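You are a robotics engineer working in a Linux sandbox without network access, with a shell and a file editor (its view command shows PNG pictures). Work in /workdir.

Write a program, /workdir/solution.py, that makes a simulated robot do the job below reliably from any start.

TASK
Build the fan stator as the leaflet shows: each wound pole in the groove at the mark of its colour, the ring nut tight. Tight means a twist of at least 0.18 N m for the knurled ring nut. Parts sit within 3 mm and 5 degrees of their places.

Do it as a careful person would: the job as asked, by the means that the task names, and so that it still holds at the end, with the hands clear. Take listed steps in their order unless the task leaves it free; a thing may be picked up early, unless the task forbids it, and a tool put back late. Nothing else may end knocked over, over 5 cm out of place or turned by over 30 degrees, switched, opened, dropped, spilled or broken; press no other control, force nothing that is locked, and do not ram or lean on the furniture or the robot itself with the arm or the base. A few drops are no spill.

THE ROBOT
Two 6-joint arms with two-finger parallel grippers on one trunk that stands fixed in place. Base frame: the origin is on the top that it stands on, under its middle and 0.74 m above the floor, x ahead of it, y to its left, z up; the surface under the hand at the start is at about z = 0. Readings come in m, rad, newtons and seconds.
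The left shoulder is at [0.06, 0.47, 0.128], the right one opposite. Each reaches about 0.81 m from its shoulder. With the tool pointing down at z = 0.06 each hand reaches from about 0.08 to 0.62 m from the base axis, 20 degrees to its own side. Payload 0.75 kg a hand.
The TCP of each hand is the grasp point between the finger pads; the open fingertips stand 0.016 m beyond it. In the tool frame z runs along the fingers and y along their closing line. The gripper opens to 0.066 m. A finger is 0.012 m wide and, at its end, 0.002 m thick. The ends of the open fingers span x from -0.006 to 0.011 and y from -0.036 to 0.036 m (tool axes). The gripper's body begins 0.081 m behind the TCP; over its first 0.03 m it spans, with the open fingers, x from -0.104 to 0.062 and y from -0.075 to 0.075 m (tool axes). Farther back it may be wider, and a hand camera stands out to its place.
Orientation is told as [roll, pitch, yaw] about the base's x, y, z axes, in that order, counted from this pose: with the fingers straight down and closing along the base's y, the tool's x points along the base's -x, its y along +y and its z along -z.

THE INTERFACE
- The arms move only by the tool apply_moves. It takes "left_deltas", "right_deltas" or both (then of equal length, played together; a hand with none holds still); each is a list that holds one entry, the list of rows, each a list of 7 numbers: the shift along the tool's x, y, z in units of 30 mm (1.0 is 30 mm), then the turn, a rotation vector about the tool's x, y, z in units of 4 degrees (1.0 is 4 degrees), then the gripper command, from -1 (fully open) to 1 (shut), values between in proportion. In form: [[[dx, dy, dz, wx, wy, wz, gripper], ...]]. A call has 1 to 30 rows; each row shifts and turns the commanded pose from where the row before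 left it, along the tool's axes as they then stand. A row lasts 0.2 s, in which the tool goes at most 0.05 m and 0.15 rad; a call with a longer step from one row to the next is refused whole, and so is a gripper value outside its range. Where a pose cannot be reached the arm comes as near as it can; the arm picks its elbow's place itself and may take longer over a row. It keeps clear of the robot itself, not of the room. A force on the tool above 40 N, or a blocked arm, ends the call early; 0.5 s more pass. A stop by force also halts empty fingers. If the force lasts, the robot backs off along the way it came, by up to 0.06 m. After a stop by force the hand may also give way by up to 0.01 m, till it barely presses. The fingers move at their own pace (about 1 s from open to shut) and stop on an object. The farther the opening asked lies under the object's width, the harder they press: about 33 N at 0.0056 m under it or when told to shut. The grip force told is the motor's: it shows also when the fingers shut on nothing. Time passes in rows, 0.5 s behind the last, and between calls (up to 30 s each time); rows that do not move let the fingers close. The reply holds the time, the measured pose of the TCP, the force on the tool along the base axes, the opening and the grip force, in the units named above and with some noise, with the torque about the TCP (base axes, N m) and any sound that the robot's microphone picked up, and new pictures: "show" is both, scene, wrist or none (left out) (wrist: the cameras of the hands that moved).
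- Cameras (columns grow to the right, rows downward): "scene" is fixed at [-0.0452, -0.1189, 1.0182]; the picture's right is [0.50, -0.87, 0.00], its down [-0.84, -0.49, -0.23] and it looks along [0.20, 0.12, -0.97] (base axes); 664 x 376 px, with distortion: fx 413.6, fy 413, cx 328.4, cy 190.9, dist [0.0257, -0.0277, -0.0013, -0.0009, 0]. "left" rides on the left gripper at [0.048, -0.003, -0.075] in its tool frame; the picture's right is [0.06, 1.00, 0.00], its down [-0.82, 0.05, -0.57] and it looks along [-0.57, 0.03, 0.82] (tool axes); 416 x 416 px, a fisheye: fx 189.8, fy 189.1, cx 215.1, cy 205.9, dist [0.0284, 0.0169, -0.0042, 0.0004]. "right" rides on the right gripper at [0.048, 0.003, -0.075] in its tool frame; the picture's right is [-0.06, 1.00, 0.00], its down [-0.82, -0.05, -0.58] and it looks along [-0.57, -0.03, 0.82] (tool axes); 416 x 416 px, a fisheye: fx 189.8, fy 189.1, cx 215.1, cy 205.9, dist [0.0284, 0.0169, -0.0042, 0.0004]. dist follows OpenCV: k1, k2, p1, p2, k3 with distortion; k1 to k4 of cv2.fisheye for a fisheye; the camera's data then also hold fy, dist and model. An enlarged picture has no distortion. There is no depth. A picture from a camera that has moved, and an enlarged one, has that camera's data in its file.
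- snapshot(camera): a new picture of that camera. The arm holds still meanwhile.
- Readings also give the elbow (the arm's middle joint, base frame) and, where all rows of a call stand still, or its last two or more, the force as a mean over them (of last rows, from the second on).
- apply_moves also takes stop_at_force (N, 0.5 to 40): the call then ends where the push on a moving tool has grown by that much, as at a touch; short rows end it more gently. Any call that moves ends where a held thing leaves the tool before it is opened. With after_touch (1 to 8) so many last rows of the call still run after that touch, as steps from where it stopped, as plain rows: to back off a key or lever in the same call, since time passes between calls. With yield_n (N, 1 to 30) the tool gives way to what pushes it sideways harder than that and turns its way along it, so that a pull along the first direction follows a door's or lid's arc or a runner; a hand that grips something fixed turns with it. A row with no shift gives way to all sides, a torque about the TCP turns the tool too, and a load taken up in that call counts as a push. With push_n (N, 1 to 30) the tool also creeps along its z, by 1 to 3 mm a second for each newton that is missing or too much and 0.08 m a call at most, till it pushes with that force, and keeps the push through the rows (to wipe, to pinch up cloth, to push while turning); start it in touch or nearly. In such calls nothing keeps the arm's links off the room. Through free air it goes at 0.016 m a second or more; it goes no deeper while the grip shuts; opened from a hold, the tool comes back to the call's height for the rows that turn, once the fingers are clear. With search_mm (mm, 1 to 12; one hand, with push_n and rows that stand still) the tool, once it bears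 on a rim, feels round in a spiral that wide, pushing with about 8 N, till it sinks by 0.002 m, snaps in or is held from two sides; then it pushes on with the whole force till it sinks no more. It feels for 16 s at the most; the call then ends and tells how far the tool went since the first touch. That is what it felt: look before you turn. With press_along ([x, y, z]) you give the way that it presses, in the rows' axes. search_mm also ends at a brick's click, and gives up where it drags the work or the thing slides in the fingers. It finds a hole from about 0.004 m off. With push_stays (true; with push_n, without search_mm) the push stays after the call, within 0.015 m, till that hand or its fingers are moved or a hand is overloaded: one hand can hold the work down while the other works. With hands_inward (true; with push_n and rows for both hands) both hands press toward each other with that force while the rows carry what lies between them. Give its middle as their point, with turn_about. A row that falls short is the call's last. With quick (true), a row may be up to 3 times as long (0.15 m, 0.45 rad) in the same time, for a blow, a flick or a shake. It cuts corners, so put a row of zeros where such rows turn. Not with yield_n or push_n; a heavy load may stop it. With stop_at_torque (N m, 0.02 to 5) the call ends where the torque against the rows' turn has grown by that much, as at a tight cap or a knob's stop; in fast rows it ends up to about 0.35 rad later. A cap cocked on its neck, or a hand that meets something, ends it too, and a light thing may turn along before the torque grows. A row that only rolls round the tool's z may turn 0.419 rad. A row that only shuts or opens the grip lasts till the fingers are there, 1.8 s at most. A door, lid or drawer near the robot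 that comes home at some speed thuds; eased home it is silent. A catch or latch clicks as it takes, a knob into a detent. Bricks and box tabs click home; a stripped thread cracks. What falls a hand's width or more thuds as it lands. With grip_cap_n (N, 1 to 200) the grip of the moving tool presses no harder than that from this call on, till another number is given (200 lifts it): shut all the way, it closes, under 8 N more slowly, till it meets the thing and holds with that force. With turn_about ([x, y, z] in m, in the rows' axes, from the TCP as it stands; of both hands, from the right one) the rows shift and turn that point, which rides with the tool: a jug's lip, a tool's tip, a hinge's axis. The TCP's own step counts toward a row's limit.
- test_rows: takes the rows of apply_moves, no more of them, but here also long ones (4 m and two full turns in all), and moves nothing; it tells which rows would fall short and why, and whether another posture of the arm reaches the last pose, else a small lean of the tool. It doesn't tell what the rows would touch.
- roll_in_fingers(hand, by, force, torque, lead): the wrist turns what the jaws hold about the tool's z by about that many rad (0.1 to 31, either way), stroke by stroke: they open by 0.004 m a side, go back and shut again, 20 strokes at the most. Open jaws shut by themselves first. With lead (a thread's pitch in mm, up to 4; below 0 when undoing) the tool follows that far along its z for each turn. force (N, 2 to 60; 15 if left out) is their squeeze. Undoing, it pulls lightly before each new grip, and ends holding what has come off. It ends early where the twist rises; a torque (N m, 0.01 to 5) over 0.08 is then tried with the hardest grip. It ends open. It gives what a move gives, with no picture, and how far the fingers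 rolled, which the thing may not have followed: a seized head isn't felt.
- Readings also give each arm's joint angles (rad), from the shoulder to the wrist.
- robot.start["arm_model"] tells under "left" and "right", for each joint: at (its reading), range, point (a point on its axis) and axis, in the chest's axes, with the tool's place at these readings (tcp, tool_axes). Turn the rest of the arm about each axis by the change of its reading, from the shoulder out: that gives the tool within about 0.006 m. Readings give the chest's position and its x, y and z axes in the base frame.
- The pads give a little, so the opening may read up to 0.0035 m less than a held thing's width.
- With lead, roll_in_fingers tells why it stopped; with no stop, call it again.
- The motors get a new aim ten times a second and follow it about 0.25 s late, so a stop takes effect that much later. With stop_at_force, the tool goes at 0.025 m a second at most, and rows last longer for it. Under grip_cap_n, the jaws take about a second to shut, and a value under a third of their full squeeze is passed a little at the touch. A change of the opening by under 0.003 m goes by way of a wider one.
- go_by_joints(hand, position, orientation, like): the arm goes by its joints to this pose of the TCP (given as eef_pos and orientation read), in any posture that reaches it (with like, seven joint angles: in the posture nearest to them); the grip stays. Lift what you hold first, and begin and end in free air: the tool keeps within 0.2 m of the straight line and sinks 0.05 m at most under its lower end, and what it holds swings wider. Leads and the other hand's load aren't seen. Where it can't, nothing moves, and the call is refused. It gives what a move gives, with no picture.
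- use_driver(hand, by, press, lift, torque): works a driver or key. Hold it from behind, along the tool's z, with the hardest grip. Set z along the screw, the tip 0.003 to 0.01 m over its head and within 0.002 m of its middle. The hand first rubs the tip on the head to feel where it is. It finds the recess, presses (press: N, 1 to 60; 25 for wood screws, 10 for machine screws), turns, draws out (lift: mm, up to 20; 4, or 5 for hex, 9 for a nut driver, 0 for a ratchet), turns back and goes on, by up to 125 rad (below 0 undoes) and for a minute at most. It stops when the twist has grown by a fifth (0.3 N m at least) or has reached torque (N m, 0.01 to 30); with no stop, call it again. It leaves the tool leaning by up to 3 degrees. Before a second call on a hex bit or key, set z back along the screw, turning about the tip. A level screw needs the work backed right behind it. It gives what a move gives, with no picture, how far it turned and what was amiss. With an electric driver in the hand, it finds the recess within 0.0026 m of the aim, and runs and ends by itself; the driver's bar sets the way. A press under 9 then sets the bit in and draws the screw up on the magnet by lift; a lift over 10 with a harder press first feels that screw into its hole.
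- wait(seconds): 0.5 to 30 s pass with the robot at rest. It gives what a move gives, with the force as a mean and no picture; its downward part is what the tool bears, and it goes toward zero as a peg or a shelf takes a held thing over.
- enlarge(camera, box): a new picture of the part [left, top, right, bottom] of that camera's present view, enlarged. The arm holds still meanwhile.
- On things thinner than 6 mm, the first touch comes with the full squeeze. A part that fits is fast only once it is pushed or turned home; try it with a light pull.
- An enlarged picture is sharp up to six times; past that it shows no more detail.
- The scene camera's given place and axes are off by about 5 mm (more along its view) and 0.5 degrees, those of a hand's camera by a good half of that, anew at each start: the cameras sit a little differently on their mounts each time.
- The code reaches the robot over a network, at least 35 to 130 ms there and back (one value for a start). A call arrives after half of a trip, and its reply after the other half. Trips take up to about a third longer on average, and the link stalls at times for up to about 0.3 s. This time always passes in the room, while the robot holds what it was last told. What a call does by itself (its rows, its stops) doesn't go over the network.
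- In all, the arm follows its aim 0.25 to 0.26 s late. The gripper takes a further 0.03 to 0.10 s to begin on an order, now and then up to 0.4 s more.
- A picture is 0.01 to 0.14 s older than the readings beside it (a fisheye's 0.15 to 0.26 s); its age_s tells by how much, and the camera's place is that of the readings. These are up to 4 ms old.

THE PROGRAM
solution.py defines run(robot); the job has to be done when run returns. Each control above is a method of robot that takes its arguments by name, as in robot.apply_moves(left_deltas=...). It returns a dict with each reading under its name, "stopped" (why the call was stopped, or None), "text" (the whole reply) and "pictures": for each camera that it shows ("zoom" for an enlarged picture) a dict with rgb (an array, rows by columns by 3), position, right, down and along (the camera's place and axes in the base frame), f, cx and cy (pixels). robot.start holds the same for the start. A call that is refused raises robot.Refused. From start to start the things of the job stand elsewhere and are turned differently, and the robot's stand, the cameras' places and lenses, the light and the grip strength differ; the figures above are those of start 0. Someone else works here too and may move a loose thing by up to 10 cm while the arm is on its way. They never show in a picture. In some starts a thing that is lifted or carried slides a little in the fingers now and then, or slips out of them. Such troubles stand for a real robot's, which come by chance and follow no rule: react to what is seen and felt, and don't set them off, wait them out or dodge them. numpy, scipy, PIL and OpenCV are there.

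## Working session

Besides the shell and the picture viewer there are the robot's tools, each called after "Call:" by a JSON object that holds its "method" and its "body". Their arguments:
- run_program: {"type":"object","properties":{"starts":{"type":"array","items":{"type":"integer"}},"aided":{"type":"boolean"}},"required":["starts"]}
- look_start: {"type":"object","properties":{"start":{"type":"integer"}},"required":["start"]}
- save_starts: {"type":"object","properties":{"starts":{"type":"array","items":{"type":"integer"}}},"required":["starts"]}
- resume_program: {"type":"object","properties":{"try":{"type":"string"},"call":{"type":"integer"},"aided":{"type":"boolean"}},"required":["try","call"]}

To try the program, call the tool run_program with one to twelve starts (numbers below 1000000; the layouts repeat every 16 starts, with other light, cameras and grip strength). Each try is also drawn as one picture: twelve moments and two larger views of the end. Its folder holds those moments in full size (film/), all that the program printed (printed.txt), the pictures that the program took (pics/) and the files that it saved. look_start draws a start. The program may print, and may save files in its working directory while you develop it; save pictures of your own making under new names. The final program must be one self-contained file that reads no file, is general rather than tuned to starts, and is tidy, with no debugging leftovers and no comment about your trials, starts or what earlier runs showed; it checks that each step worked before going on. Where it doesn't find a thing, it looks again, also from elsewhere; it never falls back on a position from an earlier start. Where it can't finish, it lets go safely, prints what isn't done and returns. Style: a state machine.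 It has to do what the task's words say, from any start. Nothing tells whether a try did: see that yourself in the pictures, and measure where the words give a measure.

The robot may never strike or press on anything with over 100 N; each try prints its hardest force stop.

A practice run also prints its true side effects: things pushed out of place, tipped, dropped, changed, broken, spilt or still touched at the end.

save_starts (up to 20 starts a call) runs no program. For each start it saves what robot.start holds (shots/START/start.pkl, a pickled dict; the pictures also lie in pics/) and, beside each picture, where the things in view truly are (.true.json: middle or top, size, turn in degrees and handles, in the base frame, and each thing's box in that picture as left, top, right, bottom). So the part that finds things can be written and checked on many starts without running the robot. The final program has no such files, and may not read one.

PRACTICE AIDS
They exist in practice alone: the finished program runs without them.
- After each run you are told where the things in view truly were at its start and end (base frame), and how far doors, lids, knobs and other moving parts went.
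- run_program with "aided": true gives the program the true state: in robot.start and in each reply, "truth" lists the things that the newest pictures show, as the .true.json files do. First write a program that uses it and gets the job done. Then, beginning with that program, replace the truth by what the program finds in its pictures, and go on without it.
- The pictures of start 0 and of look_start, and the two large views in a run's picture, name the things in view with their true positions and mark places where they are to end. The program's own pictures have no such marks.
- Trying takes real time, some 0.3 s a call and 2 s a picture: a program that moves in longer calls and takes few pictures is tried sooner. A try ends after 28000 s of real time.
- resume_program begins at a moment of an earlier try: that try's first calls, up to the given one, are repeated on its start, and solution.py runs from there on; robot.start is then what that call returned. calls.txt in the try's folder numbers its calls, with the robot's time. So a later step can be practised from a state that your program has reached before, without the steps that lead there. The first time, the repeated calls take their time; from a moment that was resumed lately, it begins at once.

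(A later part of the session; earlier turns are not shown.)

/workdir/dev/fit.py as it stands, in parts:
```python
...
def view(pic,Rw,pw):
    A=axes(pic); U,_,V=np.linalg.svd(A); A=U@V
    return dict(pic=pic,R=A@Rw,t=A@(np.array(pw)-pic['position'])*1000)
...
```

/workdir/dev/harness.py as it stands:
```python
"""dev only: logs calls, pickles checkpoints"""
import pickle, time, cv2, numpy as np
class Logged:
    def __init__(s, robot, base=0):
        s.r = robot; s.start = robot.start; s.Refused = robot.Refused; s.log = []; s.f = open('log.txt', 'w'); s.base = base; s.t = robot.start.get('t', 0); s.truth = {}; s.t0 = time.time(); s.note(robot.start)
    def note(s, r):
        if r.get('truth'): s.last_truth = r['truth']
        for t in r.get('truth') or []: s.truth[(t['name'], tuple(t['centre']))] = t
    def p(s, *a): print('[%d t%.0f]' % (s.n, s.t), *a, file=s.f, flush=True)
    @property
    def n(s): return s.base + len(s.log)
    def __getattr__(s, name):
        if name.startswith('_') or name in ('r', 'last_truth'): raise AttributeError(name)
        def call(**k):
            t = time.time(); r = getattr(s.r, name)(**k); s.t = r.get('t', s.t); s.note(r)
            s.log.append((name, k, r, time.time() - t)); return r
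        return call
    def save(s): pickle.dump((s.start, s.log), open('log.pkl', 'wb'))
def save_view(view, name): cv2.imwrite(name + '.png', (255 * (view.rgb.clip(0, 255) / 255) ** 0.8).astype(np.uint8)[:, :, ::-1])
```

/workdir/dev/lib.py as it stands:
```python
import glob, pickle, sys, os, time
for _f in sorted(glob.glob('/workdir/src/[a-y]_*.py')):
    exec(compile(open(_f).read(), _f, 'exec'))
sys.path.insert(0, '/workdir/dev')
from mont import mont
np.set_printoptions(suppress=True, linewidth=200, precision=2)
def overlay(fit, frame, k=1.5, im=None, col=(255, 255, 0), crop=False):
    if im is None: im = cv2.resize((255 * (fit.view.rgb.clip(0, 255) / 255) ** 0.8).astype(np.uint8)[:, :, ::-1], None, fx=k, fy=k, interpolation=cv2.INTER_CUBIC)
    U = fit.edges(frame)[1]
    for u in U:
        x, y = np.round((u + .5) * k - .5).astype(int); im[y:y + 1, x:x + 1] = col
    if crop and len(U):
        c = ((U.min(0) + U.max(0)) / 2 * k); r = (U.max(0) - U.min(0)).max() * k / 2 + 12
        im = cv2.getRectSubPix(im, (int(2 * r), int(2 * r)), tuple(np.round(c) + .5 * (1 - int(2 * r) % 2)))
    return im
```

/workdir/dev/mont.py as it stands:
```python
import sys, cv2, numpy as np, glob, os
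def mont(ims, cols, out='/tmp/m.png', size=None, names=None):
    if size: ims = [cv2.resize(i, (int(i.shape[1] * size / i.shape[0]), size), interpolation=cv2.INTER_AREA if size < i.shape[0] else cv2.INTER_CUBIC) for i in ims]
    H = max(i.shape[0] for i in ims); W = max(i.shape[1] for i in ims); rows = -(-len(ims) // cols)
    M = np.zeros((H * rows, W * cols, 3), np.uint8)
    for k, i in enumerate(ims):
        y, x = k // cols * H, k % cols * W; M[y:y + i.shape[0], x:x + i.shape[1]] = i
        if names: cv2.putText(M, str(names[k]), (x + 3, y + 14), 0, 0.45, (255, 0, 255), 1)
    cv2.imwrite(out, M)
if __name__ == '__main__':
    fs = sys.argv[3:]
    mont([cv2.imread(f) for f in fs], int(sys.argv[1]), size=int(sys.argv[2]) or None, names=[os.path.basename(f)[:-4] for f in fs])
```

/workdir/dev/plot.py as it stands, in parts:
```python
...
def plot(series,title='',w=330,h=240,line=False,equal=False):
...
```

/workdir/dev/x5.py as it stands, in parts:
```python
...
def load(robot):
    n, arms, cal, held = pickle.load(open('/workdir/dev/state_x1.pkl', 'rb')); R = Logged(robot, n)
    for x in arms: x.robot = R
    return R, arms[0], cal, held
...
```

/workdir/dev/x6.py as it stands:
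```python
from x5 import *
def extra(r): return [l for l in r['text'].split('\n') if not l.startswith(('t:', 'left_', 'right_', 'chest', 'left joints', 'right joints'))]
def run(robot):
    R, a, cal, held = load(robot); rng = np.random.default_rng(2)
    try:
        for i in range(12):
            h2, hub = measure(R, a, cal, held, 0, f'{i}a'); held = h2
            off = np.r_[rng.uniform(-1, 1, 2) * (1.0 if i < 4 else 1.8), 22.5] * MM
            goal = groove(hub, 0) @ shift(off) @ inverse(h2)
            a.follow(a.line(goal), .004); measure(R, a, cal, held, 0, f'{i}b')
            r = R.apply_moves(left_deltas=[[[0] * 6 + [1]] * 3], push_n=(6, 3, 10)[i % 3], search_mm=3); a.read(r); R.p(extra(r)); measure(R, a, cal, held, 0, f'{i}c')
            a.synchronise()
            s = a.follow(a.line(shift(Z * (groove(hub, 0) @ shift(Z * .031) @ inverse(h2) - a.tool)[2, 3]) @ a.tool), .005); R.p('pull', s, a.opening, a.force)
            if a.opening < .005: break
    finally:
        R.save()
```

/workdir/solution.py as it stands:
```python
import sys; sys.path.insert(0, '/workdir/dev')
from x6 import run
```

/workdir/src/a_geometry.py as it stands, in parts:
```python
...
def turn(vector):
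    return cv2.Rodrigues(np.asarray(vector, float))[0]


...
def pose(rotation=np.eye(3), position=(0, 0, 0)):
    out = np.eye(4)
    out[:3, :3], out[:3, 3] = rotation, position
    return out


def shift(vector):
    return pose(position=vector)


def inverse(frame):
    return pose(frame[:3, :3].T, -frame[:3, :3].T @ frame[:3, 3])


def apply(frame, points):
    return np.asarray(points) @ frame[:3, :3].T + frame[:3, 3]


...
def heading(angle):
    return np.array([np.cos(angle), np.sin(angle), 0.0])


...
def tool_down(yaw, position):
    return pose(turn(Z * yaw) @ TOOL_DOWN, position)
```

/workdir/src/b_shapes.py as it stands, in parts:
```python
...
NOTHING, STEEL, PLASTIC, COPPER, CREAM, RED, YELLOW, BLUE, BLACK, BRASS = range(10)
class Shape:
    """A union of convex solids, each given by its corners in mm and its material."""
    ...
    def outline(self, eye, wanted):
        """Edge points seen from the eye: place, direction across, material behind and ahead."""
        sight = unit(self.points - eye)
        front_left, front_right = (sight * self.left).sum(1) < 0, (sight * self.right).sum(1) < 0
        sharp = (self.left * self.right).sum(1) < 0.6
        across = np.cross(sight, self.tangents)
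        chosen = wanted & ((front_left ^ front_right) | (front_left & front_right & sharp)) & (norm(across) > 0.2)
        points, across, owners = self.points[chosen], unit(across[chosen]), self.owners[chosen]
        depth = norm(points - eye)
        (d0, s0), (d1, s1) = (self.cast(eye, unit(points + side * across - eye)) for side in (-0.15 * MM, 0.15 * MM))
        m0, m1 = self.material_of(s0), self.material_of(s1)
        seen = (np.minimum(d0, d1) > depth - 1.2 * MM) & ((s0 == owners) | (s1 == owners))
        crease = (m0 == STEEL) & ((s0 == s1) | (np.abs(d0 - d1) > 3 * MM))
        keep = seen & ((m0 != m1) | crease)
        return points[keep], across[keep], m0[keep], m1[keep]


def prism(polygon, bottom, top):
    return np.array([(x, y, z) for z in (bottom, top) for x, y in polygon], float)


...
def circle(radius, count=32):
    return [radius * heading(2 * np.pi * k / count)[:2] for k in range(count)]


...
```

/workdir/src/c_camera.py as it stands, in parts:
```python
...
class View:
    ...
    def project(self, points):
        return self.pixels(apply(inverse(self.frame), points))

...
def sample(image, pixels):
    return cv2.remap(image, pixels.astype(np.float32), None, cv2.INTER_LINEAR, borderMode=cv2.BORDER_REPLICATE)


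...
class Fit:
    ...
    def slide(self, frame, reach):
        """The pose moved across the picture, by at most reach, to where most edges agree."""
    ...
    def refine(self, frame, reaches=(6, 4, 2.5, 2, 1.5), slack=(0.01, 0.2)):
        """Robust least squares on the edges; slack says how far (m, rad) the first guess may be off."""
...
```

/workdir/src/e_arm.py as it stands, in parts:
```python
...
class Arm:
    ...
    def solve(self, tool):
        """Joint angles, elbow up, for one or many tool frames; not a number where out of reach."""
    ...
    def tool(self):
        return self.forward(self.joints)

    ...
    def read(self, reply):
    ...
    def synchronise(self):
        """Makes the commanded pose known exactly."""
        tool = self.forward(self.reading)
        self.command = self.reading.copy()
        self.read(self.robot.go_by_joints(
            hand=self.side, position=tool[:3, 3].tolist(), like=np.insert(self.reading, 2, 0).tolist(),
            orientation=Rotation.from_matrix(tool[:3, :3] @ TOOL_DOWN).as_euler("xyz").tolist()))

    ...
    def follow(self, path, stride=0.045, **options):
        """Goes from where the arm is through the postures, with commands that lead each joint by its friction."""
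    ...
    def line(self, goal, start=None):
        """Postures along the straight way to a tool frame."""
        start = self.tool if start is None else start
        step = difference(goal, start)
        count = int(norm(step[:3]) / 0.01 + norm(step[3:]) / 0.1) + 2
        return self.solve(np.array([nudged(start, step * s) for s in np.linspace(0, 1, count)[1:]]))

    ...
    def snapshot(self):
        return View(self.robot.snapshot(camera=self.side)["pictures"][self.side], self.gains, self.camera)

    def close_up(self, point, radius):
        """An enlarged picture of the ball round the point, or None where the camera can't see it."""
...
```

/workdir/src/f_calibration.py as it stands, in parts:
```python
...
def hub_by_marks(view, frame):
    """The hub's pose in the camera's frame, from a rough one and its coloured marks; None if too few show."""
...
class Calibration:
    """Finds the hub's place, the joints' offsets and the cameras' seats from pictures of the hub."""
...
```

```bash
cd /workdir/runs/015_start6; cat log.txt
```

```text
[39 t64] 0a q 0.46 0.77 rel [-0.02  0.51 31.24] [-0.   0.9  0. ] slip [ 0.  -0.2 -0.6  5.3 11.  -2.1] F [-1.8  4.4 -2.1]
[41 t65] 0b q 0.41 0.68 rel [-0.33 -0.29 22.37] [ 0.  -0.  -0.4] slip [ 0.1  0.1 -0.4 -0.2 -0.1  8.8] F [ 0.2 -1.4  1.8]
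[42 t84] ['the left tool went since the first touch: [-0.0009, -0.0002, -0.0002]']
[43 t84] 0c q 0.18 0.64 rel [-0.87  0.49  2.99] [1.6 0.6 1.2] slip [  1.1   0.6  -2.6 -13.4  13.2  17. ] F [0.73 0.03 6.18]
[45 t87] pull None 0.0111 [-0.1  0.4 -3.2]
[46 t87] 1a q 0.43 0.71 rel [-0.05 -0.67 27.28] [-0.4  0.2  1.4] slip [ 0.4  0.1 -0.6  7.9 10.7 11.6] F [-0.1  0.4 -3.2]
[48 t89] 1b q 0.47 0.72 rel [ 1.69 -0.18 23.1 ] [ 0.2 -0.1 -0.1] slip [-0.1  0.   0.2 -2.4  0.3  1.3] F [ 1.7 -5.4 -0.1]
[49 t98] ['the left tool went since the first touch: [0.0005, 0.0003, -0.0175]', 'stopped in row 3 (left hand): it sank and bears again, or is held from two sides; the commanded pose is now the measured one']
[50 t98] 1c q 0.25 0.67 rel [0.89 0.14 2.23] [ 0.7 -1.7  0.3] slip [ -0.3  -0.8  -1.   21.3 -39.9 -13.3] F [ 1.69 -1.46  2.84]
[52 t102] pull None 0.0111 [ 0.3 -0.2 -3.1]
[53 t102] 2a q 0.49 0.74 rel [ 0.24  0.22 28.21] [ 1.1  1.2 -0.3] slip [ 0.4 -0.5 -0.4  9.5 13.2 -5.9] F [ 0.3 -0.2 -3.1]
[55 t103] 2b q 0.47 0.69 rel [ 1.39  1.76 25.64] [ 0.3  0.3 -0.3] slip [-0.   0.   0.  -0.3  0.7  0.2] F [-3.3  4.3 -1.7]
[56 t117] ['the left tool went since the first touch: [-0.0065, 0.0039, -0.0061]', 'stopped in row 3 (left hand): it sank and bears again, or is held from two sides; the commanded pose is now the measured one']
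[57 t117] 2c q 0.46 0.69 rel [ 2.95  0.29 14.3 ] [1.9 4.8 1.3] slip [  3.9   0.3   0.1 -13.4  77.7   1.1] F [-3.25  0.7   8.3 ]
[59 t120] pull None 0.0111 [-0.3  0.2 -2.5]
[60 t120] 3a q 0.52 0.71 rel [ 3.1  -0.35 29.76] [1.5 6.  1.2] slip [  4.    0.3  -1.3 -12.4 100.3   0.8] F [-0.3  0.2 -2.5]
[62 t122] 3b q 0.62 0.73 rel [-2.02 -2.06 28.02] [0.4 3.6 0.1] slip [ 0.  -0.  -2.6  0.9 59.8 -1. ] F [-2.3  4.7 -1.4]
[63 t132] ['the left tool went since the first touch: [-0.0029, 0.0012, -0.0172]', 'stopped in row 3 (left hand): it sank and bears again, or is held from two sides; the commanded pose is now the measured one']
[64 t132] 3c q 0.33 0.68 rel [0.86 0.34 4.  ] [ 1.7  0.1 -2.4] slip [-0.9  0.1 -3.3  2.7 -7.7  4.1] F [ 0.24 -0.35  5.27]
[66 t135] pull None 0.0111 [-0.6  1.5 -2.7]
[67 t135] 4a q 0.66 0.73 rel [ 0.85 -0.88 30.2 ] [ 1.5  3.9 -2.3] slip [ 0.1  0.  -2.3  1.5 62.   1.7] F [-0.6  1.5 -2.7]
[69 t137] 4b q 0.56 0.76 rel [-0.8   0.54 25.77] [0.5 0.4 0. ] slip [-0.   0.  -0.2 -0.7  0.   0.1] F [-2.6  5.  -2. ]
[70 t144] ['the left tool went since the first touch: [-0.0025, 0.001, -0.0198]', 'stopped in row 3 (left hand): it sank and bears again, or is held from two sides; the commanded pose is now the measured one']
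[71 t144] 4c q 0.32 0.70 rel [ 1.2  -0.06 -0.79] [-0.4 -0.4  1.1] slip [-0.1 -0.2  0.5  6.7 -8.7 -2. ] F [0.11 1.14 2.88]
[73 t148] pull None 0.0111 [-0.4  0.1 -2.5]
[74 t148] 5a q 0.57 0.78 rel [ 0.69 -0.37 28.9 ] [-0.4  0.2  1. ] slip [ 0.1 -0.1 -0.5 -0.9  2.9 -1.4] F [-0.4  0.1 -2.5]
[76 t149] 5b q 0.53 0.74 rel [-0.12 -1.49 22.28] [-0.3  0.1  0.4] slip [-0.  -0.  -0.   2.2  0.2 -0.3] F [ 2.6 -5.8 -1.8]
[77 t168] ['the left tool went since the first touch: [-0.0002, 0.0001, 0.0]']
[78 t168] 5c q 0.31 0.70 rel [ 0.74  0.33 -0.42] [ 1.6 -0.1  1. ] slip [ -0.4   0.3   1.3  15.6 -24.1  21.3] F [ 3.   -2.13  7.  ]
[80 t171] pull None 0.0111 [ 0.8  1.  -2.8]
[81 t171] 6a q 0.62 0.75 rel [ 0.28 -0.51 29.23] [1.4 0.6 1. ] slip [ -0.2   0.2   0.5  14.2 -13.7  20.8] F [ 0.8  1.  -2.8]
[83 t173] 6b q 0.58 0.78 rel [-0.18  0.85 27.55] [ 0.4  0.3 -0.1] slip [ 0.1 -0.  -0.2 -0.6  2.  -0.5] F [-2.6  4.8 -2.7]
[84 t186] ['the left tool went since the first touch: [-0.0016, 0.0024, -0.0195]', 'stopped in row 3 (left hand): it sank and bears again, or is held from two sides; the commanded pose is now the measured one']
[85 t186] 6c q 0.34 0.71 rel [ 0.69 -0.04  0.35] [-0.2  1.4  0.5] slip [  0.4  -0.3   0.1  -1.4   8.2 -17.3] F [0.21 0.46 5.64]
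[87 t189] pull None 0.0111 [ 1.   0.4 -3.3]
[88 t189] 7a q 0.61 0.73 rel [-0.35  0.89 28.8 ] [-0.1  2.1  0.5] slip [  0.5  -0.2  -0.5  -7.3  17.7 -16. ] F [ 1.   0.4 -3.3]
[90 t191] 7b q 0.59 0.74 rel [-1.71  0.02 26.4 ] [ 0.1  0.3 -0. ] slip [ 0.  -0.  -0.1 -0.7  2.   0.1] F [-1.7  4.7 -1.8]
[91 t209] ['the left tool went since the first touch: [-0.0053, 0.0005, -0.0006]']
[92 t209] 7c q 0.51 0.74 rel [ 3.03  0.65 19.89] [0.  0.9 0.8] slip [ 0.  -0.2 -0.7  2.6 14.4 -3.1] F [-0.7   1.34  4.31]
[94 t211] pull None 0.0111 [-0.7  0.5 -2.8]
[95 t211] 8a q 0.54 0.74 rel [ 2.88 -0.2  27.47] [-0.5  0.4  0.8] slip [ 0.1 -0.2 -0.4  1.4  7.9 -4.4] F [-0.7  0.5 -2.8]
[97 t213] 8b q 0.57 0.72 rel [ 2.84  1.31 24.28] [ 0.2 -0.2  0.2] slip [-0.   0.   0.4 -1.3 -4.8  0.3] F [ 0.6 -1.1  0.6]
[98 t222] ['the left tool went since the first touch: [0.0014, -0.0006, -0.0177]', 'stopped in row 3 (left hand): it sank and bears again, or is held from two sides; the commanded pose is now the measured one']
[99 t222] 8c q 0.36 0.73 rel [ 0.14  0.26 -0.24] [-0.   0.4  1.3] slip [  0.3  -0.4   0.5   5.1   2.9 -10.5] F [1.47 1.85 7.49]
[101 t225] pull None 0.0111 [ 0.2 -0.1 -3. ]
[102 t225] 9a q 0.63 0.78 rel [ 0.02  0.54 29.44] [0.1 1.  1.2] slip [ 0.4 -0.2 -0.  -2.  12.3 -7.6] F [ 0.2 -0.1 -3. ]
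[104 t227] 9b q 0.56 0.71 rel [-1.72 -0.89 26.89] [0.4 0.2 0.1] slip [ 0.  -0.  -0.1  2.5  1.4 -1. ] F [ 1.1 -1.7  0.1]
[105 t236] ['the left tool went since the first touch: [-0.0018, -0.0005, -0.0197]', 'stopped in row 3 (left hand): it sank and bears again, or is held from two sides; the commanded pose is now the measured one']
[106 t236] 9c q 0.30 0.72 rel [0.36 0.4  0.94] [ 2.1  0.9 -0.7] slip [-0.1  0.5 -0.7 -6.  14.4  9.5] F [ 0.81 -0.71  5.5 ]
[108 t239] pull None 0.0111 [-0.7 -0.5 -2.6]
[109 t239] 10a q 0.62 0.76 rel [ 0.09  0.18 28.39] [ 1.7  0.  -0.6] slip [ 0.   0.3  0.1 -3.8 -0.8  5.5] F [-0.7 -0.5 -2.6]
[111 t240] 10b q 0.58 0.76 rel [-1.24 -0.3  26.7 ] [0.3 0.2 0.2] slip [ 0.  -0.  -0.2 -0.8  1.4  0.1] F [-2.3  5.  -1.6]
[112 t247] ['the left tool went since the first touch: [-0.0007, 0.0015, -0.0197]', 'stopped in row 3 (left hand): it sank and bears again, or is held from two sides; the commanded pose is now the measured one']
[113 t247] 10c q 0.34 0.68 rel [ 1.2  -0.08 -0.36] [-0.2  0.1  0.6] slip [ -0.1  -0.1   0.6   3.9 -10.6  -1.3] F [0.79 0.63 2.4 ]
[115 t250] pull None 0.0111 [-0.6  0.5 -2.5]
[116 t250] 11a q 0.61 0.77 rel [ 0.84  0.16 29.65] [-0.3  0.9  0.3] slip [ 0.  -0.  -0.2  0.1  1.2  0.5] F [-0.6  0.5 -2.5]
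[118 t252] 11b q 0.58 0.77 rel [ 2.34  0.73 23.96] [ 0.2 -0.   0.3] slip [-0.1  0.   0.2 -1.1 -0.6 -0.6] F [ 1.1 -0.5  1. ]
[119 t259] ['the left tool went since the first touch: [0.0003, -0.0001, -0.0176]', 'stopped in row 3 (left hand): it sank and bears again, or is held from two sides; the commanded pose is now the measured one']
[120 t259] 11c q 0.33 0.70 rel [0.74 0.09 1.13] [0.3 2.  1.3] slip [ 0.  -0.3 -0.6  7.4 17.7 -5.2] F [1.79 1.4  7.05]
[122 t262] pull None 0.0111 [-0.1  1.3 -2.8]
```

```bash
cd /workdir
cd dev; cat data1.py | head -30; python3 - <<'E'
from lib import *
D=pickle.load(open('/tmp/parts.pkl','rb')); print(type(D),len(D)); print([type(x) for x in D[0]])
E
```

```text
from lib import *
import base
C=pickle.load(open('/tmp/cal.pkl','rb')); out=[]
for run in sorted(glob.glob('/workdir/runs/007*')):
    s,l=pickle.load(open(run+'/log.pkl','rb')); G={h:white_balance(s['pictures'][h]) for h in ('left','right')}
    for n,a,r,t,c in l:
        if isinstance(a.get('what'),dict): out.append((run,a['camera'],a['what'],r['pictures']['zoom'],G[a['camera']]))
s,l=pickle.load(open('/workdir/runs/005_start3/log.pkl','rb')); G={h:white_balance(s['pictures'][h]) for h in ('left','right')}
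Zs=[(a['camera'],r['pictures']['zoom']) for n,a,r,t,c in l if n=='enlarge']
for i in range(6,18): out.append(('005',Zs[i][0],dict(name='yellow wound' if i<9 else 'red wound',centre=[.157,.277,.012] if i<9 else [.233,-.216,.031],tilt=90*(i<9),yaw=-118),Zs[i][1],G[Zs[i][0]]))
pickle.dump(out,open('/tmp/parts.pkl','wb')); print(len(out))
mont([(o[3]['rgb']*o[4]).clip(0,255).astype(np.uint8)[:,:,::-1] for o in out[:24]],6,size=240,names=[o[2]['name'][:3]+' T%d'%o[2]['tilt'] for o in out])
<class 'list'> 27
[<class 'str'>, <class 'str'>, <class 'dict'>, <class 'dict'>, <class 'numpy.ndarray'>]
```

```bash
cd /workdir; cat > dev/x7.py <<'E'
from lib import *
from harness import *
def calibrate(R, a, cal):
    s = 1 if a.side == 'left' else -1
    for yaw, H, d, tilt in ((-60, .16, .04, 0), (10, .19, .06, -12), (90, .14, .0, 0), (-140, .14, .06, 12), (-205, .15, .0, 8)):
        yaw *= s; T = tool_down(yaw * DEG, cal.hub[:3, 3] + Z * H - d * heading(yaw * DEG)) @ pose(turn(Y * tilt * DEG))
        if np.isnan(a.solve(T)).any(): continue
        a.follow([a.solve(T)])
        v = a.close_up(cal.hub[:3, 3], 0.09); f = hub_by_marks(v, inverse(v.frame) @ cal.hub)
        if f is None: R.p('no marks'); continue
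        F = Fit(v, HUB); f = F.refine(f); cal.add(a, f)
def run(robot):
    R = Logged(robot); V = []
    try:
        arms = [Arm(R, s) for s in ('left', 'right')]; L, a = arms
        a.synchronise(); a.follow([a.solve(tool_down(0, [.3, -.15, .22]))]); a.snapshot()
        c = [t for t in R.truth.values() if 'hub' in t['name']][0]['centre']
        if c[1] > -.03:
            L.synchronise(); L.follow(L.solve(np.array([tool_down(0, [.33, .5 * (L.tool[1, 3] + .42), .22]), tool_down(0, [.4, .42, .2])])))
        cal = Calibration(arms, pose(turn(Z * np.pi), [c[0], c[1], 0])); calibrate(R, a, cal)
        a.follow([a.solve(tool_down(0, [.25, -.25, .22]))]); a.snapshot()
        for name in ('connection', 'nut'):
            t = [t for t in R.truth.values() if name in t['name']][0]; c = np.array(t['centre'])
            for yaw, up, back, tilt in ((0, .1, .0, 0), (60, .06, .0, 0), (60, .035, .0, 0), (-30, .07, .05, -25)):
                T = tool_down(yaw * DEG, c + Z * up - back * heading(yaw * DEG)) @ pose(turn(Y * tilt * DEG)); a.follow([a.solve(T)])
                V.append((t, a.close_up(c, .036 if name == 'connection' else .022)))
            a.follow(a.line(shift(Z * .06) @ a.tool))
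        for x in arms: x.robot = None
        pickle.dump((R.n, arms, cal, list(R.truth.values())), open('state.pkl', 'wb')); R.p('saved')
    finally:
        pickle.dump(V, open('V.pkl', 'wb')); R.save()
E
sed -i 's/from x6/from x7/' solution.py
```

```text
(no output)
```

Call:
{"method": "run_program", "body": {"starts": [6,13,0], "aided": true}}

```text
start 6: the program ran to its end; ended at 53 s after 36 calls; force stops 0; side effects: none; picture: runs/016_start6/film.png
truly, at the start (base frame, m): red wound pole middle [0.348, 0.205, 0.031], turned 26.0 degrees; yellow wound pole middle [0.231, 0.294, 0.031], turned 125.0 degrees; blue wound pole middle [0.276, -0.26, 0.031], turned 74.0 degrees; red wound pole middle [0.161, 0.085, 0.023], turned -86.0 degrees; yellow wound pole middle [0.163, -0.271, 0.023], turned -85.0 degrees; blue wound pole middle [0.406, 0.267, 0.023], turned 24.0 degrees; red wound pole middle [0.215, -0.138, 0.031], turned 171.0 degrees; yellow wound pole middle [0.292, 0.109, 0.031], turned -51.0 degrees; blue wound pole middle [0.231, 0.205, 0.031], turned -179.0 degrees; connection ring middle [0.317, -0.149, 0.013], turned -144.0 degrees; knurled ring nut middle [0.355, -0.255, 0.015], turned 41.0 degrees; stator hub stand middle [0.27, -0.01, 0.034], turned -90.0 degrees; stator leaflet middle [0.5, -0.01, 0.133], turned -90.0 degrees; ring board middle [0.281, -0.222, 0.004], turned -75.0 degrees; pole board middle [0.27, 0.205, 0.004], turned -90.0 degrees
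truly, at the end (base frame, m): red wound pole middle [0.348, 0.205, 0.031], turned 26.0 degrees; yellow wound pole middle [0.231, 0.294, 0.031], turned 125.0 degrees; blue wound pole middle [0.276, -0.26, 0.031], turned 74.0 degrees; red wound pole middle [0.161, 0.085, 0.023], turned -86.0 degrees; yellow wound pole middle [0.163, -0.271, 0.023], turned -85.0 degrees; blue wound pole middle [0.406, 0.267, 0.023], turned 24.0 degrees; red wound pole middle [0.215, -0.138, 0.031], turned 171.0 degrees; yellow wound pole middle [0.292, 0.109, 0.031], turned -51.0 degrees; blue wound pole middle [0.231, 0.205, 0.031], turned -179.0 degrees; connection ring middle [0.317, -0.149, 0.013], turned -144.0 degrees; knurled ring nut middle [0.355, -0.255, 0.015], turned 41.0 degrees; ring board middle [0.281, -0.222, 0.004], turned -75.0 degrees; stator hub stand middle [0.27, -0.01, 0.034], turned -90.0 degrees; stator leaflet middle [0.5, -0.01, 0.133], turned -90.0 degrees; varnish tin middle [0.64, 0.52, 0.06], turned -78.0 degrees; pole board middle [0.27, 0.205, 0.004], turned -90.0 degrees

start 13: the program ran to its end; ended at 54 s after 34 calls; force stops 0; side effects: none; picture: runs/016_start13/film.png
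truly, at the start (base frame, m): red wound pole middle [0.345, 0.172, 0.031], turned -105.0 degrees; yellow wound pole middle [0.195, 0.26, 0.031], turned -30.0 degrees; blue wound pole middle [0.271, -0.336, 0.031], turned -6.0 degrees; red wound pole middle [0.176, 0.079, 0.012], turned -65.0 degrees; yellow wound pole middle [0.1, -0.325, 0.023], turned -131.0 degrees; blue wound pole middle [0.3, 0.315, 0.023], turned 124.0 degrees; red wound pole middle [0.201, -0.231, 0.031], turned 54.0 degrees; yellow wound pole middle [0.344, 0.102, 0.031], turned -84.0 degrees; blue wound pole middle [0.121, 0.141, 0.023], turned -129.0 degrees; connection ring middle [0.327, -0.243, 0.013], turned -19.0 degrees; knurled ring nut middle [0.355, -0.396, 0.012], turned 92.0 degrees; pole board middle [0.288, 0.179, 0.004], turned -83.0 degrees; ring board middle [0.28, -0.298, 0.004], turned -84.0 degrees; varnish tin middle [0.64, 0.47, 0.06], turned -78.0 degrees; grease tin middle [0.66, -0.56, 0.03], turned -78.0 degrees; flux tin middle [0.59, -0.64, 0.018], turned -78.0 degrees
truly, at the end (base frame, m): red wound pole middle [0.345, 0.172, 0.031], turned -105.0 degrees; yellow wound pole middle [0.195, 0.26, 0.031], turned -30.0 degrees; blue wound pole middle [0.271, -0.336, 0.031], turned -6.0 degrees; red wound pole middle [0.176, 0.079, 0.012], turned -65.0 degrees; yellow wound pole middle [0.1, -0.325, 0.023], turned -131.0 degrees; blue wound pole middle [0.3, 0.315, 0.023], turned 124.0 degrees; red wound pole middle [0.201, -0.231, 0.031], turned 54.0 degrees; yellow wound pole middle [0.344, 0.102, 0.031], turned -84.0 degrees; blue wound pole middle [0.121, 0.141, 0.023], turned -129.0 degrees; connection ring middle [0.327, -0.243, 0.013], turned -19.0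 degrees; knurled ring nut middle [0.355, -0.396, 0.012], turned 92.0 degrees; ring board middle [0.28, -0.298, 0.004], turned -84.0 degrees; pole board middle [0.288, 0.179, 0.004], turned -83.0 degrees; stator hub stand middle [0.27, -0.06, 0.034], turned -90.0 degrees; stator leaflet middle [0.529, -0.047, 0.133], turned -92.0 degrees; flux tin middle [0.59, -0.64, 0.018], turned -78.0 degrees

start 0: the program ran to its end; ended at 55 s after 36 calls; force stops 0; side effects: none; picture: runs/016_start0/film.png
truly, at the start (base frame, m): red wound pole middle [0.272, 0.266, 0.031], turned 179.0 degrees; yellow wound pole middle [0.098, 0.335, 0.012], turned 88.0 degrees; blue wound pole middle [0.146, -0.185, 0.031], turned -11.0 degrees; red wound pole middle [0.175, 0.122, 0.023], turned -91.0 degrees; yellow wound pole middle [0.228, -0.345, 0.023], turned -160.0 degrees; blue wound pole middle [0.27, 0.354, 0.031], turned 3.0 degrees; red wound pole middle [0.112, -0.08, 0.019], turned -129.0 degrees; yellow wound pole middle [0.283, 0.128, 0.015], turned 3.0 degrees; blue wound pole middle [0.22, 0.239, 0.031], turned 9.0 degrees; connection ring middle [0.282, -0.102, 0.013], turned -109.0 degrees; knurled ring nut middle [0.287, -0.289, 0.013], turned -158.0 degrees; stator leaflet middle [0.48, 0.044, 0.133], turned -88.0 degrees; stator hub stand middle [0.22, 0.04, 0.034], turned -90.0 degrees; ring board middle [0.232, -0.181, 0.004], turned -92.0 degrees; pole board middle [0.228, 0.264, 0.004], turned -87.0 degrees
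truly, at the end (base frame, m): red wound pole middle [0.272, 0.266, 0.031], turned 179.0 degrees; yellow wound pole middle [0.098, 0.335, 0.012], turned 88.0 degrees; blue wound pole middle [0.146, -0.185, 0.031], turned -11.0 degrees; red wound pole middle [0.175, 0.122, 0.023], turned -91.0 degrees; yellow wound pole middle [0.228, -0.345, 0.023], turned -160.0 degrees; blue wound pole middle [0.27, 0.354, 0.031], turned 3.0 degrees; red wound pole middle [0.112, -0.08, 0.019], turned -129.0 degrees; yellow wound pole middle [0.283, 0.128, 0.015], turned 3.0 degrees; blue wound pole middle [0.22, 0.239, 0.031], turned 9.0 degrees; connection ring middle [0.282, -0.102, 0.013], turned -109.0 degrees; knurled ring nut middle [0.287, -0.289, 0.013], turned -158.0 degrees; ring board middle [0.232, -0.181, 0.004], turned -92.0 degrees; pole board middle [0.228, 0.264, 0.004], turned -87.0 degrees; stator hub stand middle [0.22, 0.04, 0.034], turned -90.0 degrees; stator leaflet middle [0.48, 0.044, 0.133], turned -88.0 degrees; flux tin middle [0.54, -0.54, 0.018], turned -78.0 degrees
```

```bash
cd /workdir/dev; cat ../runs/016*/log.txt; python3 - <<'E'
from lib import *
ims=[]
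for r in sorted(glob.glob('/workdir/runs/016*')):
    for t,v in pickle.load(open(r+'/V.pkl','rb')): ims.append(v.rgb.clip(0,255).astype(np.uint8)[:,:,::-1])
mont([ims[i] for i in (1,2,3,5,6,7,9,12,13,14,15,17,21,22,23)],5,size=340)
E
```

```text
[36 t55] saved
[34 t54] saved
[36 t53] saved
```

View /tmp/m.png

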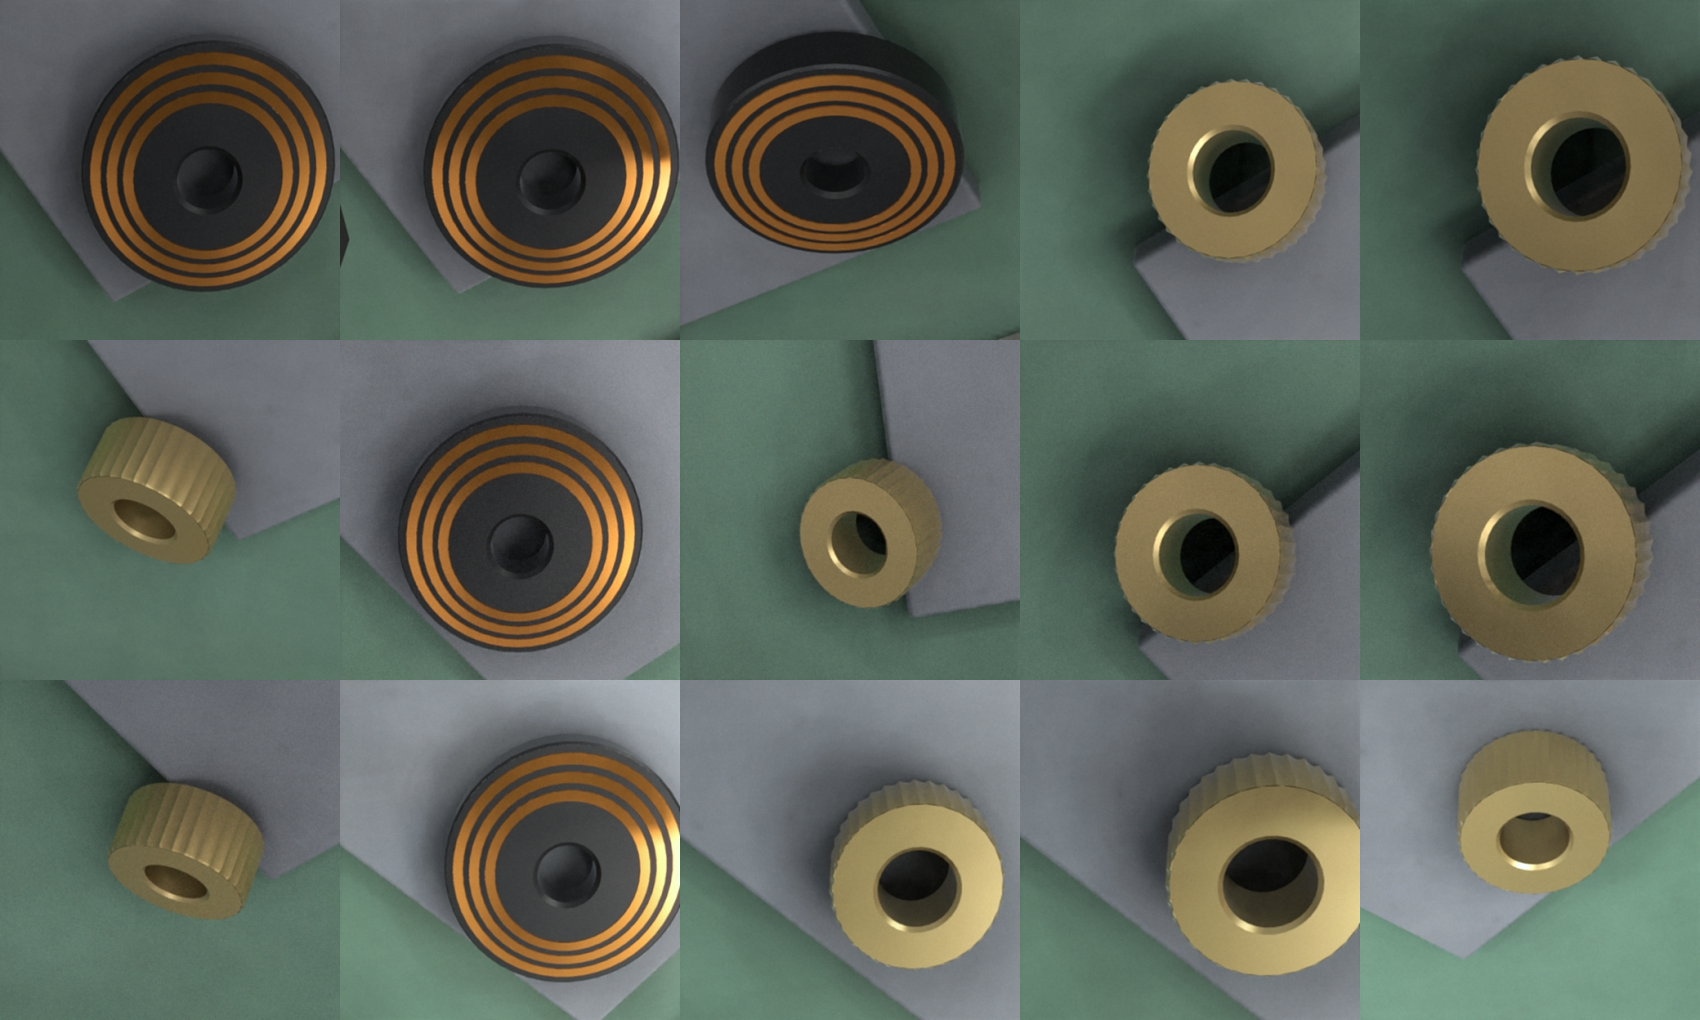

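```bash
cd /workdir; cat >> src/b_shapes.py <<'E'


# The frames of ring and nut lie in the middle of their lower faces.
def round_solids(radius, height, material, faces):
    return [(prism(circle(radius), 0, height), material)] + [
        (prism(circle(size), height - 0.1, height + 0.01 * layer), face) for layer, (size, face) in enumerate(faces, 1)]


def ring_solids():
    return round_solids(27, 10, BLACK, zip((25.3, 23.1, 21.9, 19.8, 18.3, 16.2), [COPPER, BLACK] * 3))


def nut_solids():
    return round_solids(13.8, 13, BRASS, [(6.9, BLACK)])
E
cat >> src/d_finders.py <<'E'


RING, NUT = Shape(ring_solids(), 3.0), Shape(nut_solids(), 1.2)


def find_round(view, shape, point, known=None):
    """The pose in the base frame, and its score, of the ring or the nut near the point."""
    fit, to_camera = Fit(view, shape), inverse(view.frame)
    scale = view.focus[0] / apply(to_camera, point)[2] * MM
    leans = [np.zeros(3)] + [heading(a) * 30 * DEG for a in np.arange(6) * 60 * DEG]
    if shape is NUT:
        leans += [heading(a) * 80 * DEG for a in np.arange(8) * 45 * DEG]
    guesses = [pose(turn(lean), point) @ shift(-shape.centre) for lean in leans] + ([] if known is None else [known])
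    found = []
    for guess in guesses:
        frame = fit.slide(fit.slide(to_camera @ guess, 16 * MM), 3 * MM)
        frame = fit.refine(frame, np.maximum(np.array([1.6, 1.2, 0.9, 0.7, 0.5, 0.4]) * scale, 1.5), (0.01, 0.3))
        found.append((fit.quality, len(found), view.frame @ frame))
    return max(found)[::-2]
E
cd dev; cat > t_round.py <<'E'
from lib import *
from plot import plot
ims=[]; P={True:[],False:[]}
for r in sorted(glob.glob('/workdir/runs/016*')):
    for t,v in pickle.load(open(r+'/V.pkl','rb')):
        ring='conn' in t['name']; S=RING if ring else NUT; t0=time.time()
        f,s=find_round(v,S,np.array(t['centre'])); print(r[-7:],t['name'][:4],t['tilt'],'%.2f'%s,np.round((apply(f,S.centre)-t['centre'])*1e3,1),np.round(np.degrees(f[:2,2]),1),'%.2f'%(time.time()-t0))
        ims.append(overlay(Fit(v,S),inverse(v.frame)@f,1.5,crop=True))
        rs=np.arange(4,30 if ring else 17,.05); G=np.array([[heading(a)*q*MM+Z*(.01 if ring else .013) for q in rs] for a in np.arange(0,6.28,.05)])
        P[ring].append((rs,sample(v.rgb,v.project(apply(f,G)))[...,0].mean(0)))
mont(ims,8,size=210); a=cv2.imread('/tmp/m.png'); cv2.imwrite('/tmp/m.png',np.vstack([a,np.hstack([plot(P[k],'',a.shape[1]//2,300,line=True) for k in (True,False)])]))
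E
python3 t_round.py
```

```text
_start0 conn 0 0.33 [-9.1  3.1  0.3] [2.5 1. ] 0.91
_start0 conn 0 0.39 [-8.4  1.9  0.6] [0.8 1. ] 0.80
_start0 conn 0 0.39 [-8.1  2.2 -0.4] [0.9 0.5] 0.80
_start0 conn 0 0.38 [-8.1  0.9 -1. ] [ 0.3 -0.2] 0.84
_start0 knur 30 0.49 [-4.6 -2.2 -3.3] [-21.   29.7] 0.47
_start0 knur 30 0.49 [-5.9  1.8 -3.3] [-11.9  -1.2] 0.52
_start0 knur 30 0.46 [-7.   3.5 -1.5] [  3.1 -28. ] 0.56
_start0 knur 30 0.68 [-7.3  0.8 -1.4] [ -1.  -28.3] 0.56
start13 conn 0 0.37 [0.1 4.1 0.8] [0.9 0. ] 0.90
start13 conn 0 0.38 [-0.8  2.8  2. ] [0.7 1.2] 0.79
start13 conn 0 0.39 [-0.9  2.9  0.8] [0.8 0.6] 0.87
start13 conn 0 0.36 [-2.2  2.5  0.3] [ 0.3 -0.3] 0.93
start13 knur 27 0.48 [1.8 4.3 1.2] [  2.7 -27.4] 0.67
start13 knur 27 0.48 [3.3 3.3 1.8] [-25.5  -5.4] 0.88
start13 knur 27 0.46 [3.5 3.5 1.2] [-27.2 -14.6] 0.77
start13 knur 27 0.68 [-1.3  4.   1. ] [  3.  -26.6] 0.52
_start6 conn 0 0.37 [-7.6 10.  -3.4] [1.6 0.5] 0.83
_start6 conn 0 0.37 [-9.5  6.9  0.1] [0.9 0.9] 0.86
_start6 conn 0 0.40 [-8.7  7.3 -1.4] [0.7 0.5] 0.84
_start6 conn 0 0.17 [-3.   1.5 -9.6] [-2.6  2.4] 0.87
_start6 knur 0 0.57 [-4.4  7.3 -1.8] [-27.9  -4.9] 0.50
_start6 knur 0 0.51 [-7.6  8.2 -1.3] [0.6 2.2] 0.55
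_start6 knur 0 0.54 [-7.6  7.7 -2.8] [-1.2  2. ] 0.54
_start6 knur 0 0.46 [-6.6  4.8 -4.5] [ 2.9 -2. ] 0.52
```

View /tmp/m.png

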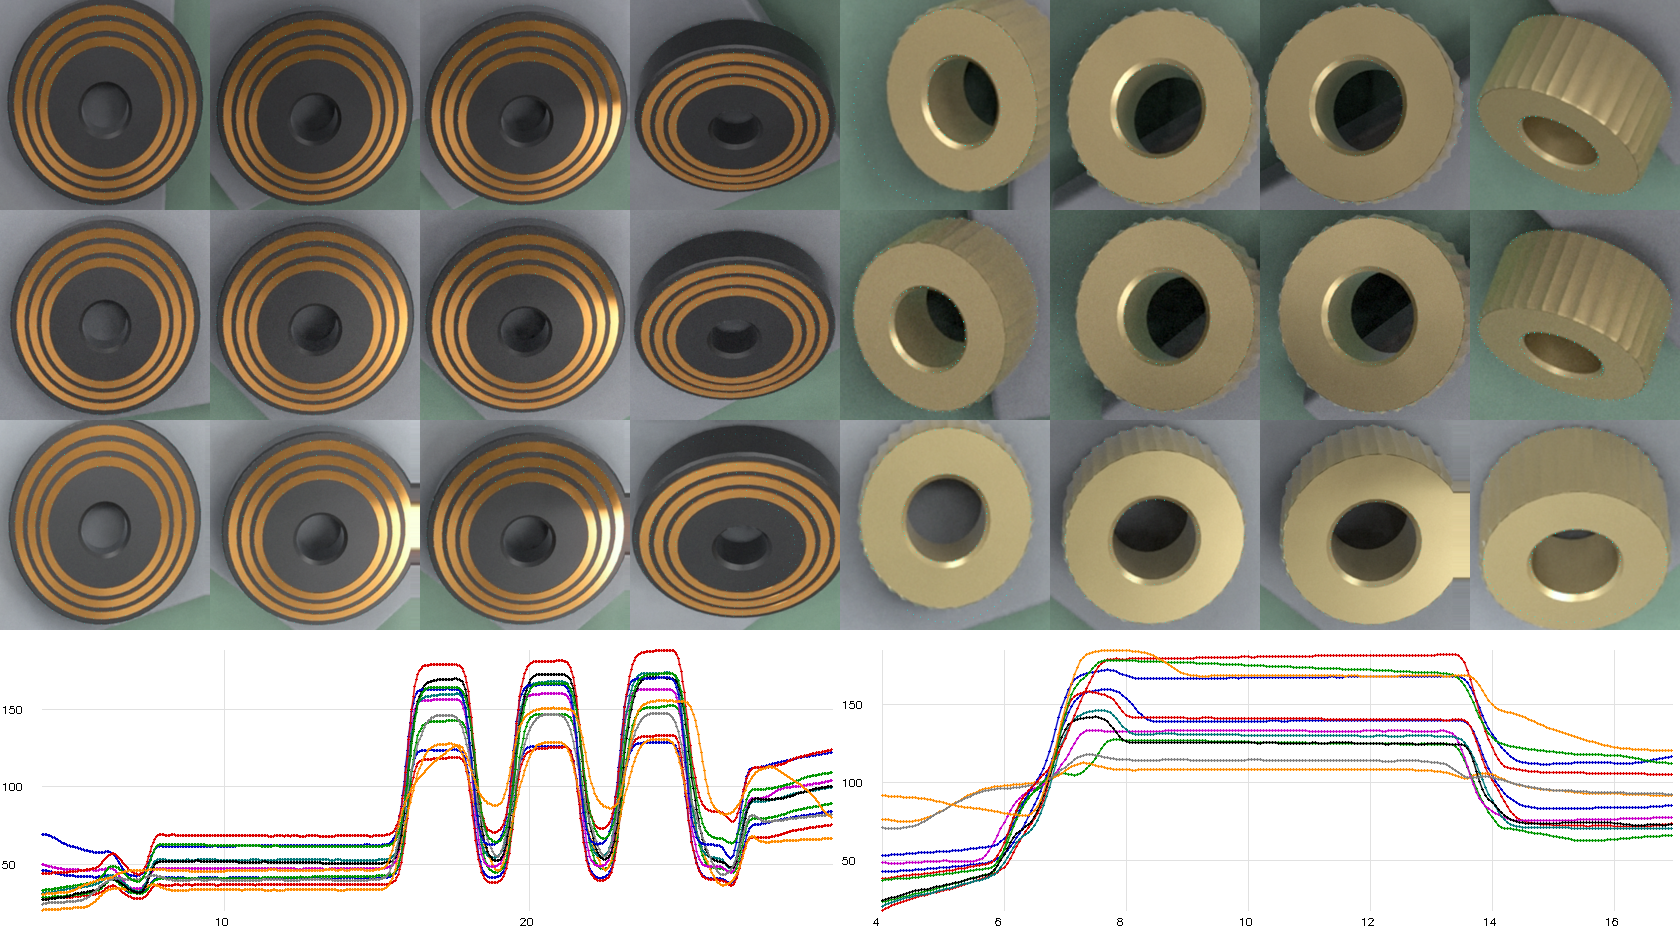

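```bash
cd /workdir; python3 - <<'E'
s=open('src/b_shapes.py').read()
a=s.index("# The frames of ring and nut")
s=s[:a]+'''# The frames of ring and nut lie in the middle of their lower faces.
def ring_solids():
    bands = zip((25.2, 23.0, 21.7, 19.5, 18.2, 16.0), [COPPER, BLACK] * 3)
    return [(prism(circle(27), 0, 10), BLACK)] + [(prism(circle(radius), 5, 10.01 + 0.01 * layer), material)
                                                  for layer, (radius, material) in enumerate(bands)]


def nut_solids():
    section = [(6.2, 1), (7.2, 0), (13.9, 0), (13.9, 13), (7.2, 13), (6.2, 12)]
    return [([radius * heading((k + side) * 18 * DEG) + z * Z for radius, z in section for side in (0, 1)], BRASS)
            for k in range(20)]
'''
s=s.replace("sharp = (self.left * self.right).sum(1) < 0.6","sharp = (self.left * self.right).sum(1) < 0.75")
s=s.replace("crease = (m0 == STEEL) & ((s0 == s1) | (np.abs(d0 - d1) > 3 * MM))","crease = ((m0 == STEEL) | (m0 == BRASS)) & ((s0 == s1) | (np.abs(d0 - d1) > 3 * MM))")
open('src/b_shapes.py','w').write(s)
s=open('src/d_finders.py').read()
s=s.replace("RING, NUT = Shape(ring_solids(), 3.0), Shape(nut_solids(), 1.2)","RING, NUT = Shape(ring_solids(), 4.0), Shape(nut_solids(), 2.0)")
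open('src/d_finders.py','w').write(s)
E
cd dev; sed -i 's/inverse(v.frame)@f,1.5,crop=True/inverse(v.frame)@f,.8,crop=True/' t_round.py; python3 t_round.py
```

```text
_start0 conn 0 0.37 [-9.   3.3 -0.3] [1.  0.7] 0.49
_start0 conn 0 0.39 [-8.4  1.8  0.5] [0.4 0.2] 0.49
_start0 conn 0 0.44 [-8.1  2.2 -0.4] [ 0.8 -0.2] 0.48
_start0 conn 0 0.36 [-7.7  0.5 -1.5] [-0.4  0.3] 0.48
_start0 knur 30 0.49 [-7.2  3.4 -1.5] [ -0.4 -29.5] 0.59
_start0 knur 30 0.45 [-7.1  3.7 -1.7] [ -1.2 -29. ] 0.62
_start0 knur 30 0.47 [-7.   3.2 -0.8] [ -1.6 -28.2] 0.66
_start0 knur 30 0.56 [-7.5  0.9 -1.3] [ -0.6 -28.4] 0.62
start13 conn 0 0.40 [0.1 4.1 0.5] [ 0.2 -0.3] 0.44
start13 conn 0 0.41 [-0.6  2.9  1.5] [ 1.  -0.1] 0.48
start13 conn 0 0.41 [-0.9  2.9  0.7] [ 0.7 -0.2] 0.51
start13 conn 0 0.34 [-2.   2.5  0.3] [0.8 0.1] 0.49
start13 knur 27 0.48 [2.  4.3 0.6] [  3.  -27.6] 0.64
start13 knur 27 0.42 [0.9 5.2 1.3] [  3.5 -26.2] 0.73
start13 knur 27 0.47 [0.9 4.3 1.2] [  3. -26.] 0.70
start13 knur 27 0.59 [-1.5  4.1  1.2] [  3.  -26.8] 0.65
_start6 conn 0 0.37 [-7.8 10.  -3.4] [1.2 0.7] 0.48
_start6 conn 0 0.44 [-9.5  6.9 -0.1] [0.9 0. ] 0.48
_start6 conn 0 0.41 [-8.7  7.2 -1.3] [ 0.7 -0.1] 0.51
_start6 conn 0 0.17 [-1.8  5.3 -8.8] [-3.5 -0.6] 0.51
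_start6 knur 0 0.56 [-6.9  6.8 -2.2] [0.6 1.2] 0.62
_start6 knur 0 0.51 [-7.6  8.  -0.9] [-0.1  1. ] 0.70
_start6 knur 0 0.40 [-7.4  7.8 -3.1] [0.5 1.4] 0.72
_start6 knur 0 0.58 [-8.9  6.2 -0.6] [ 0.4 -0.8] 0.71
```

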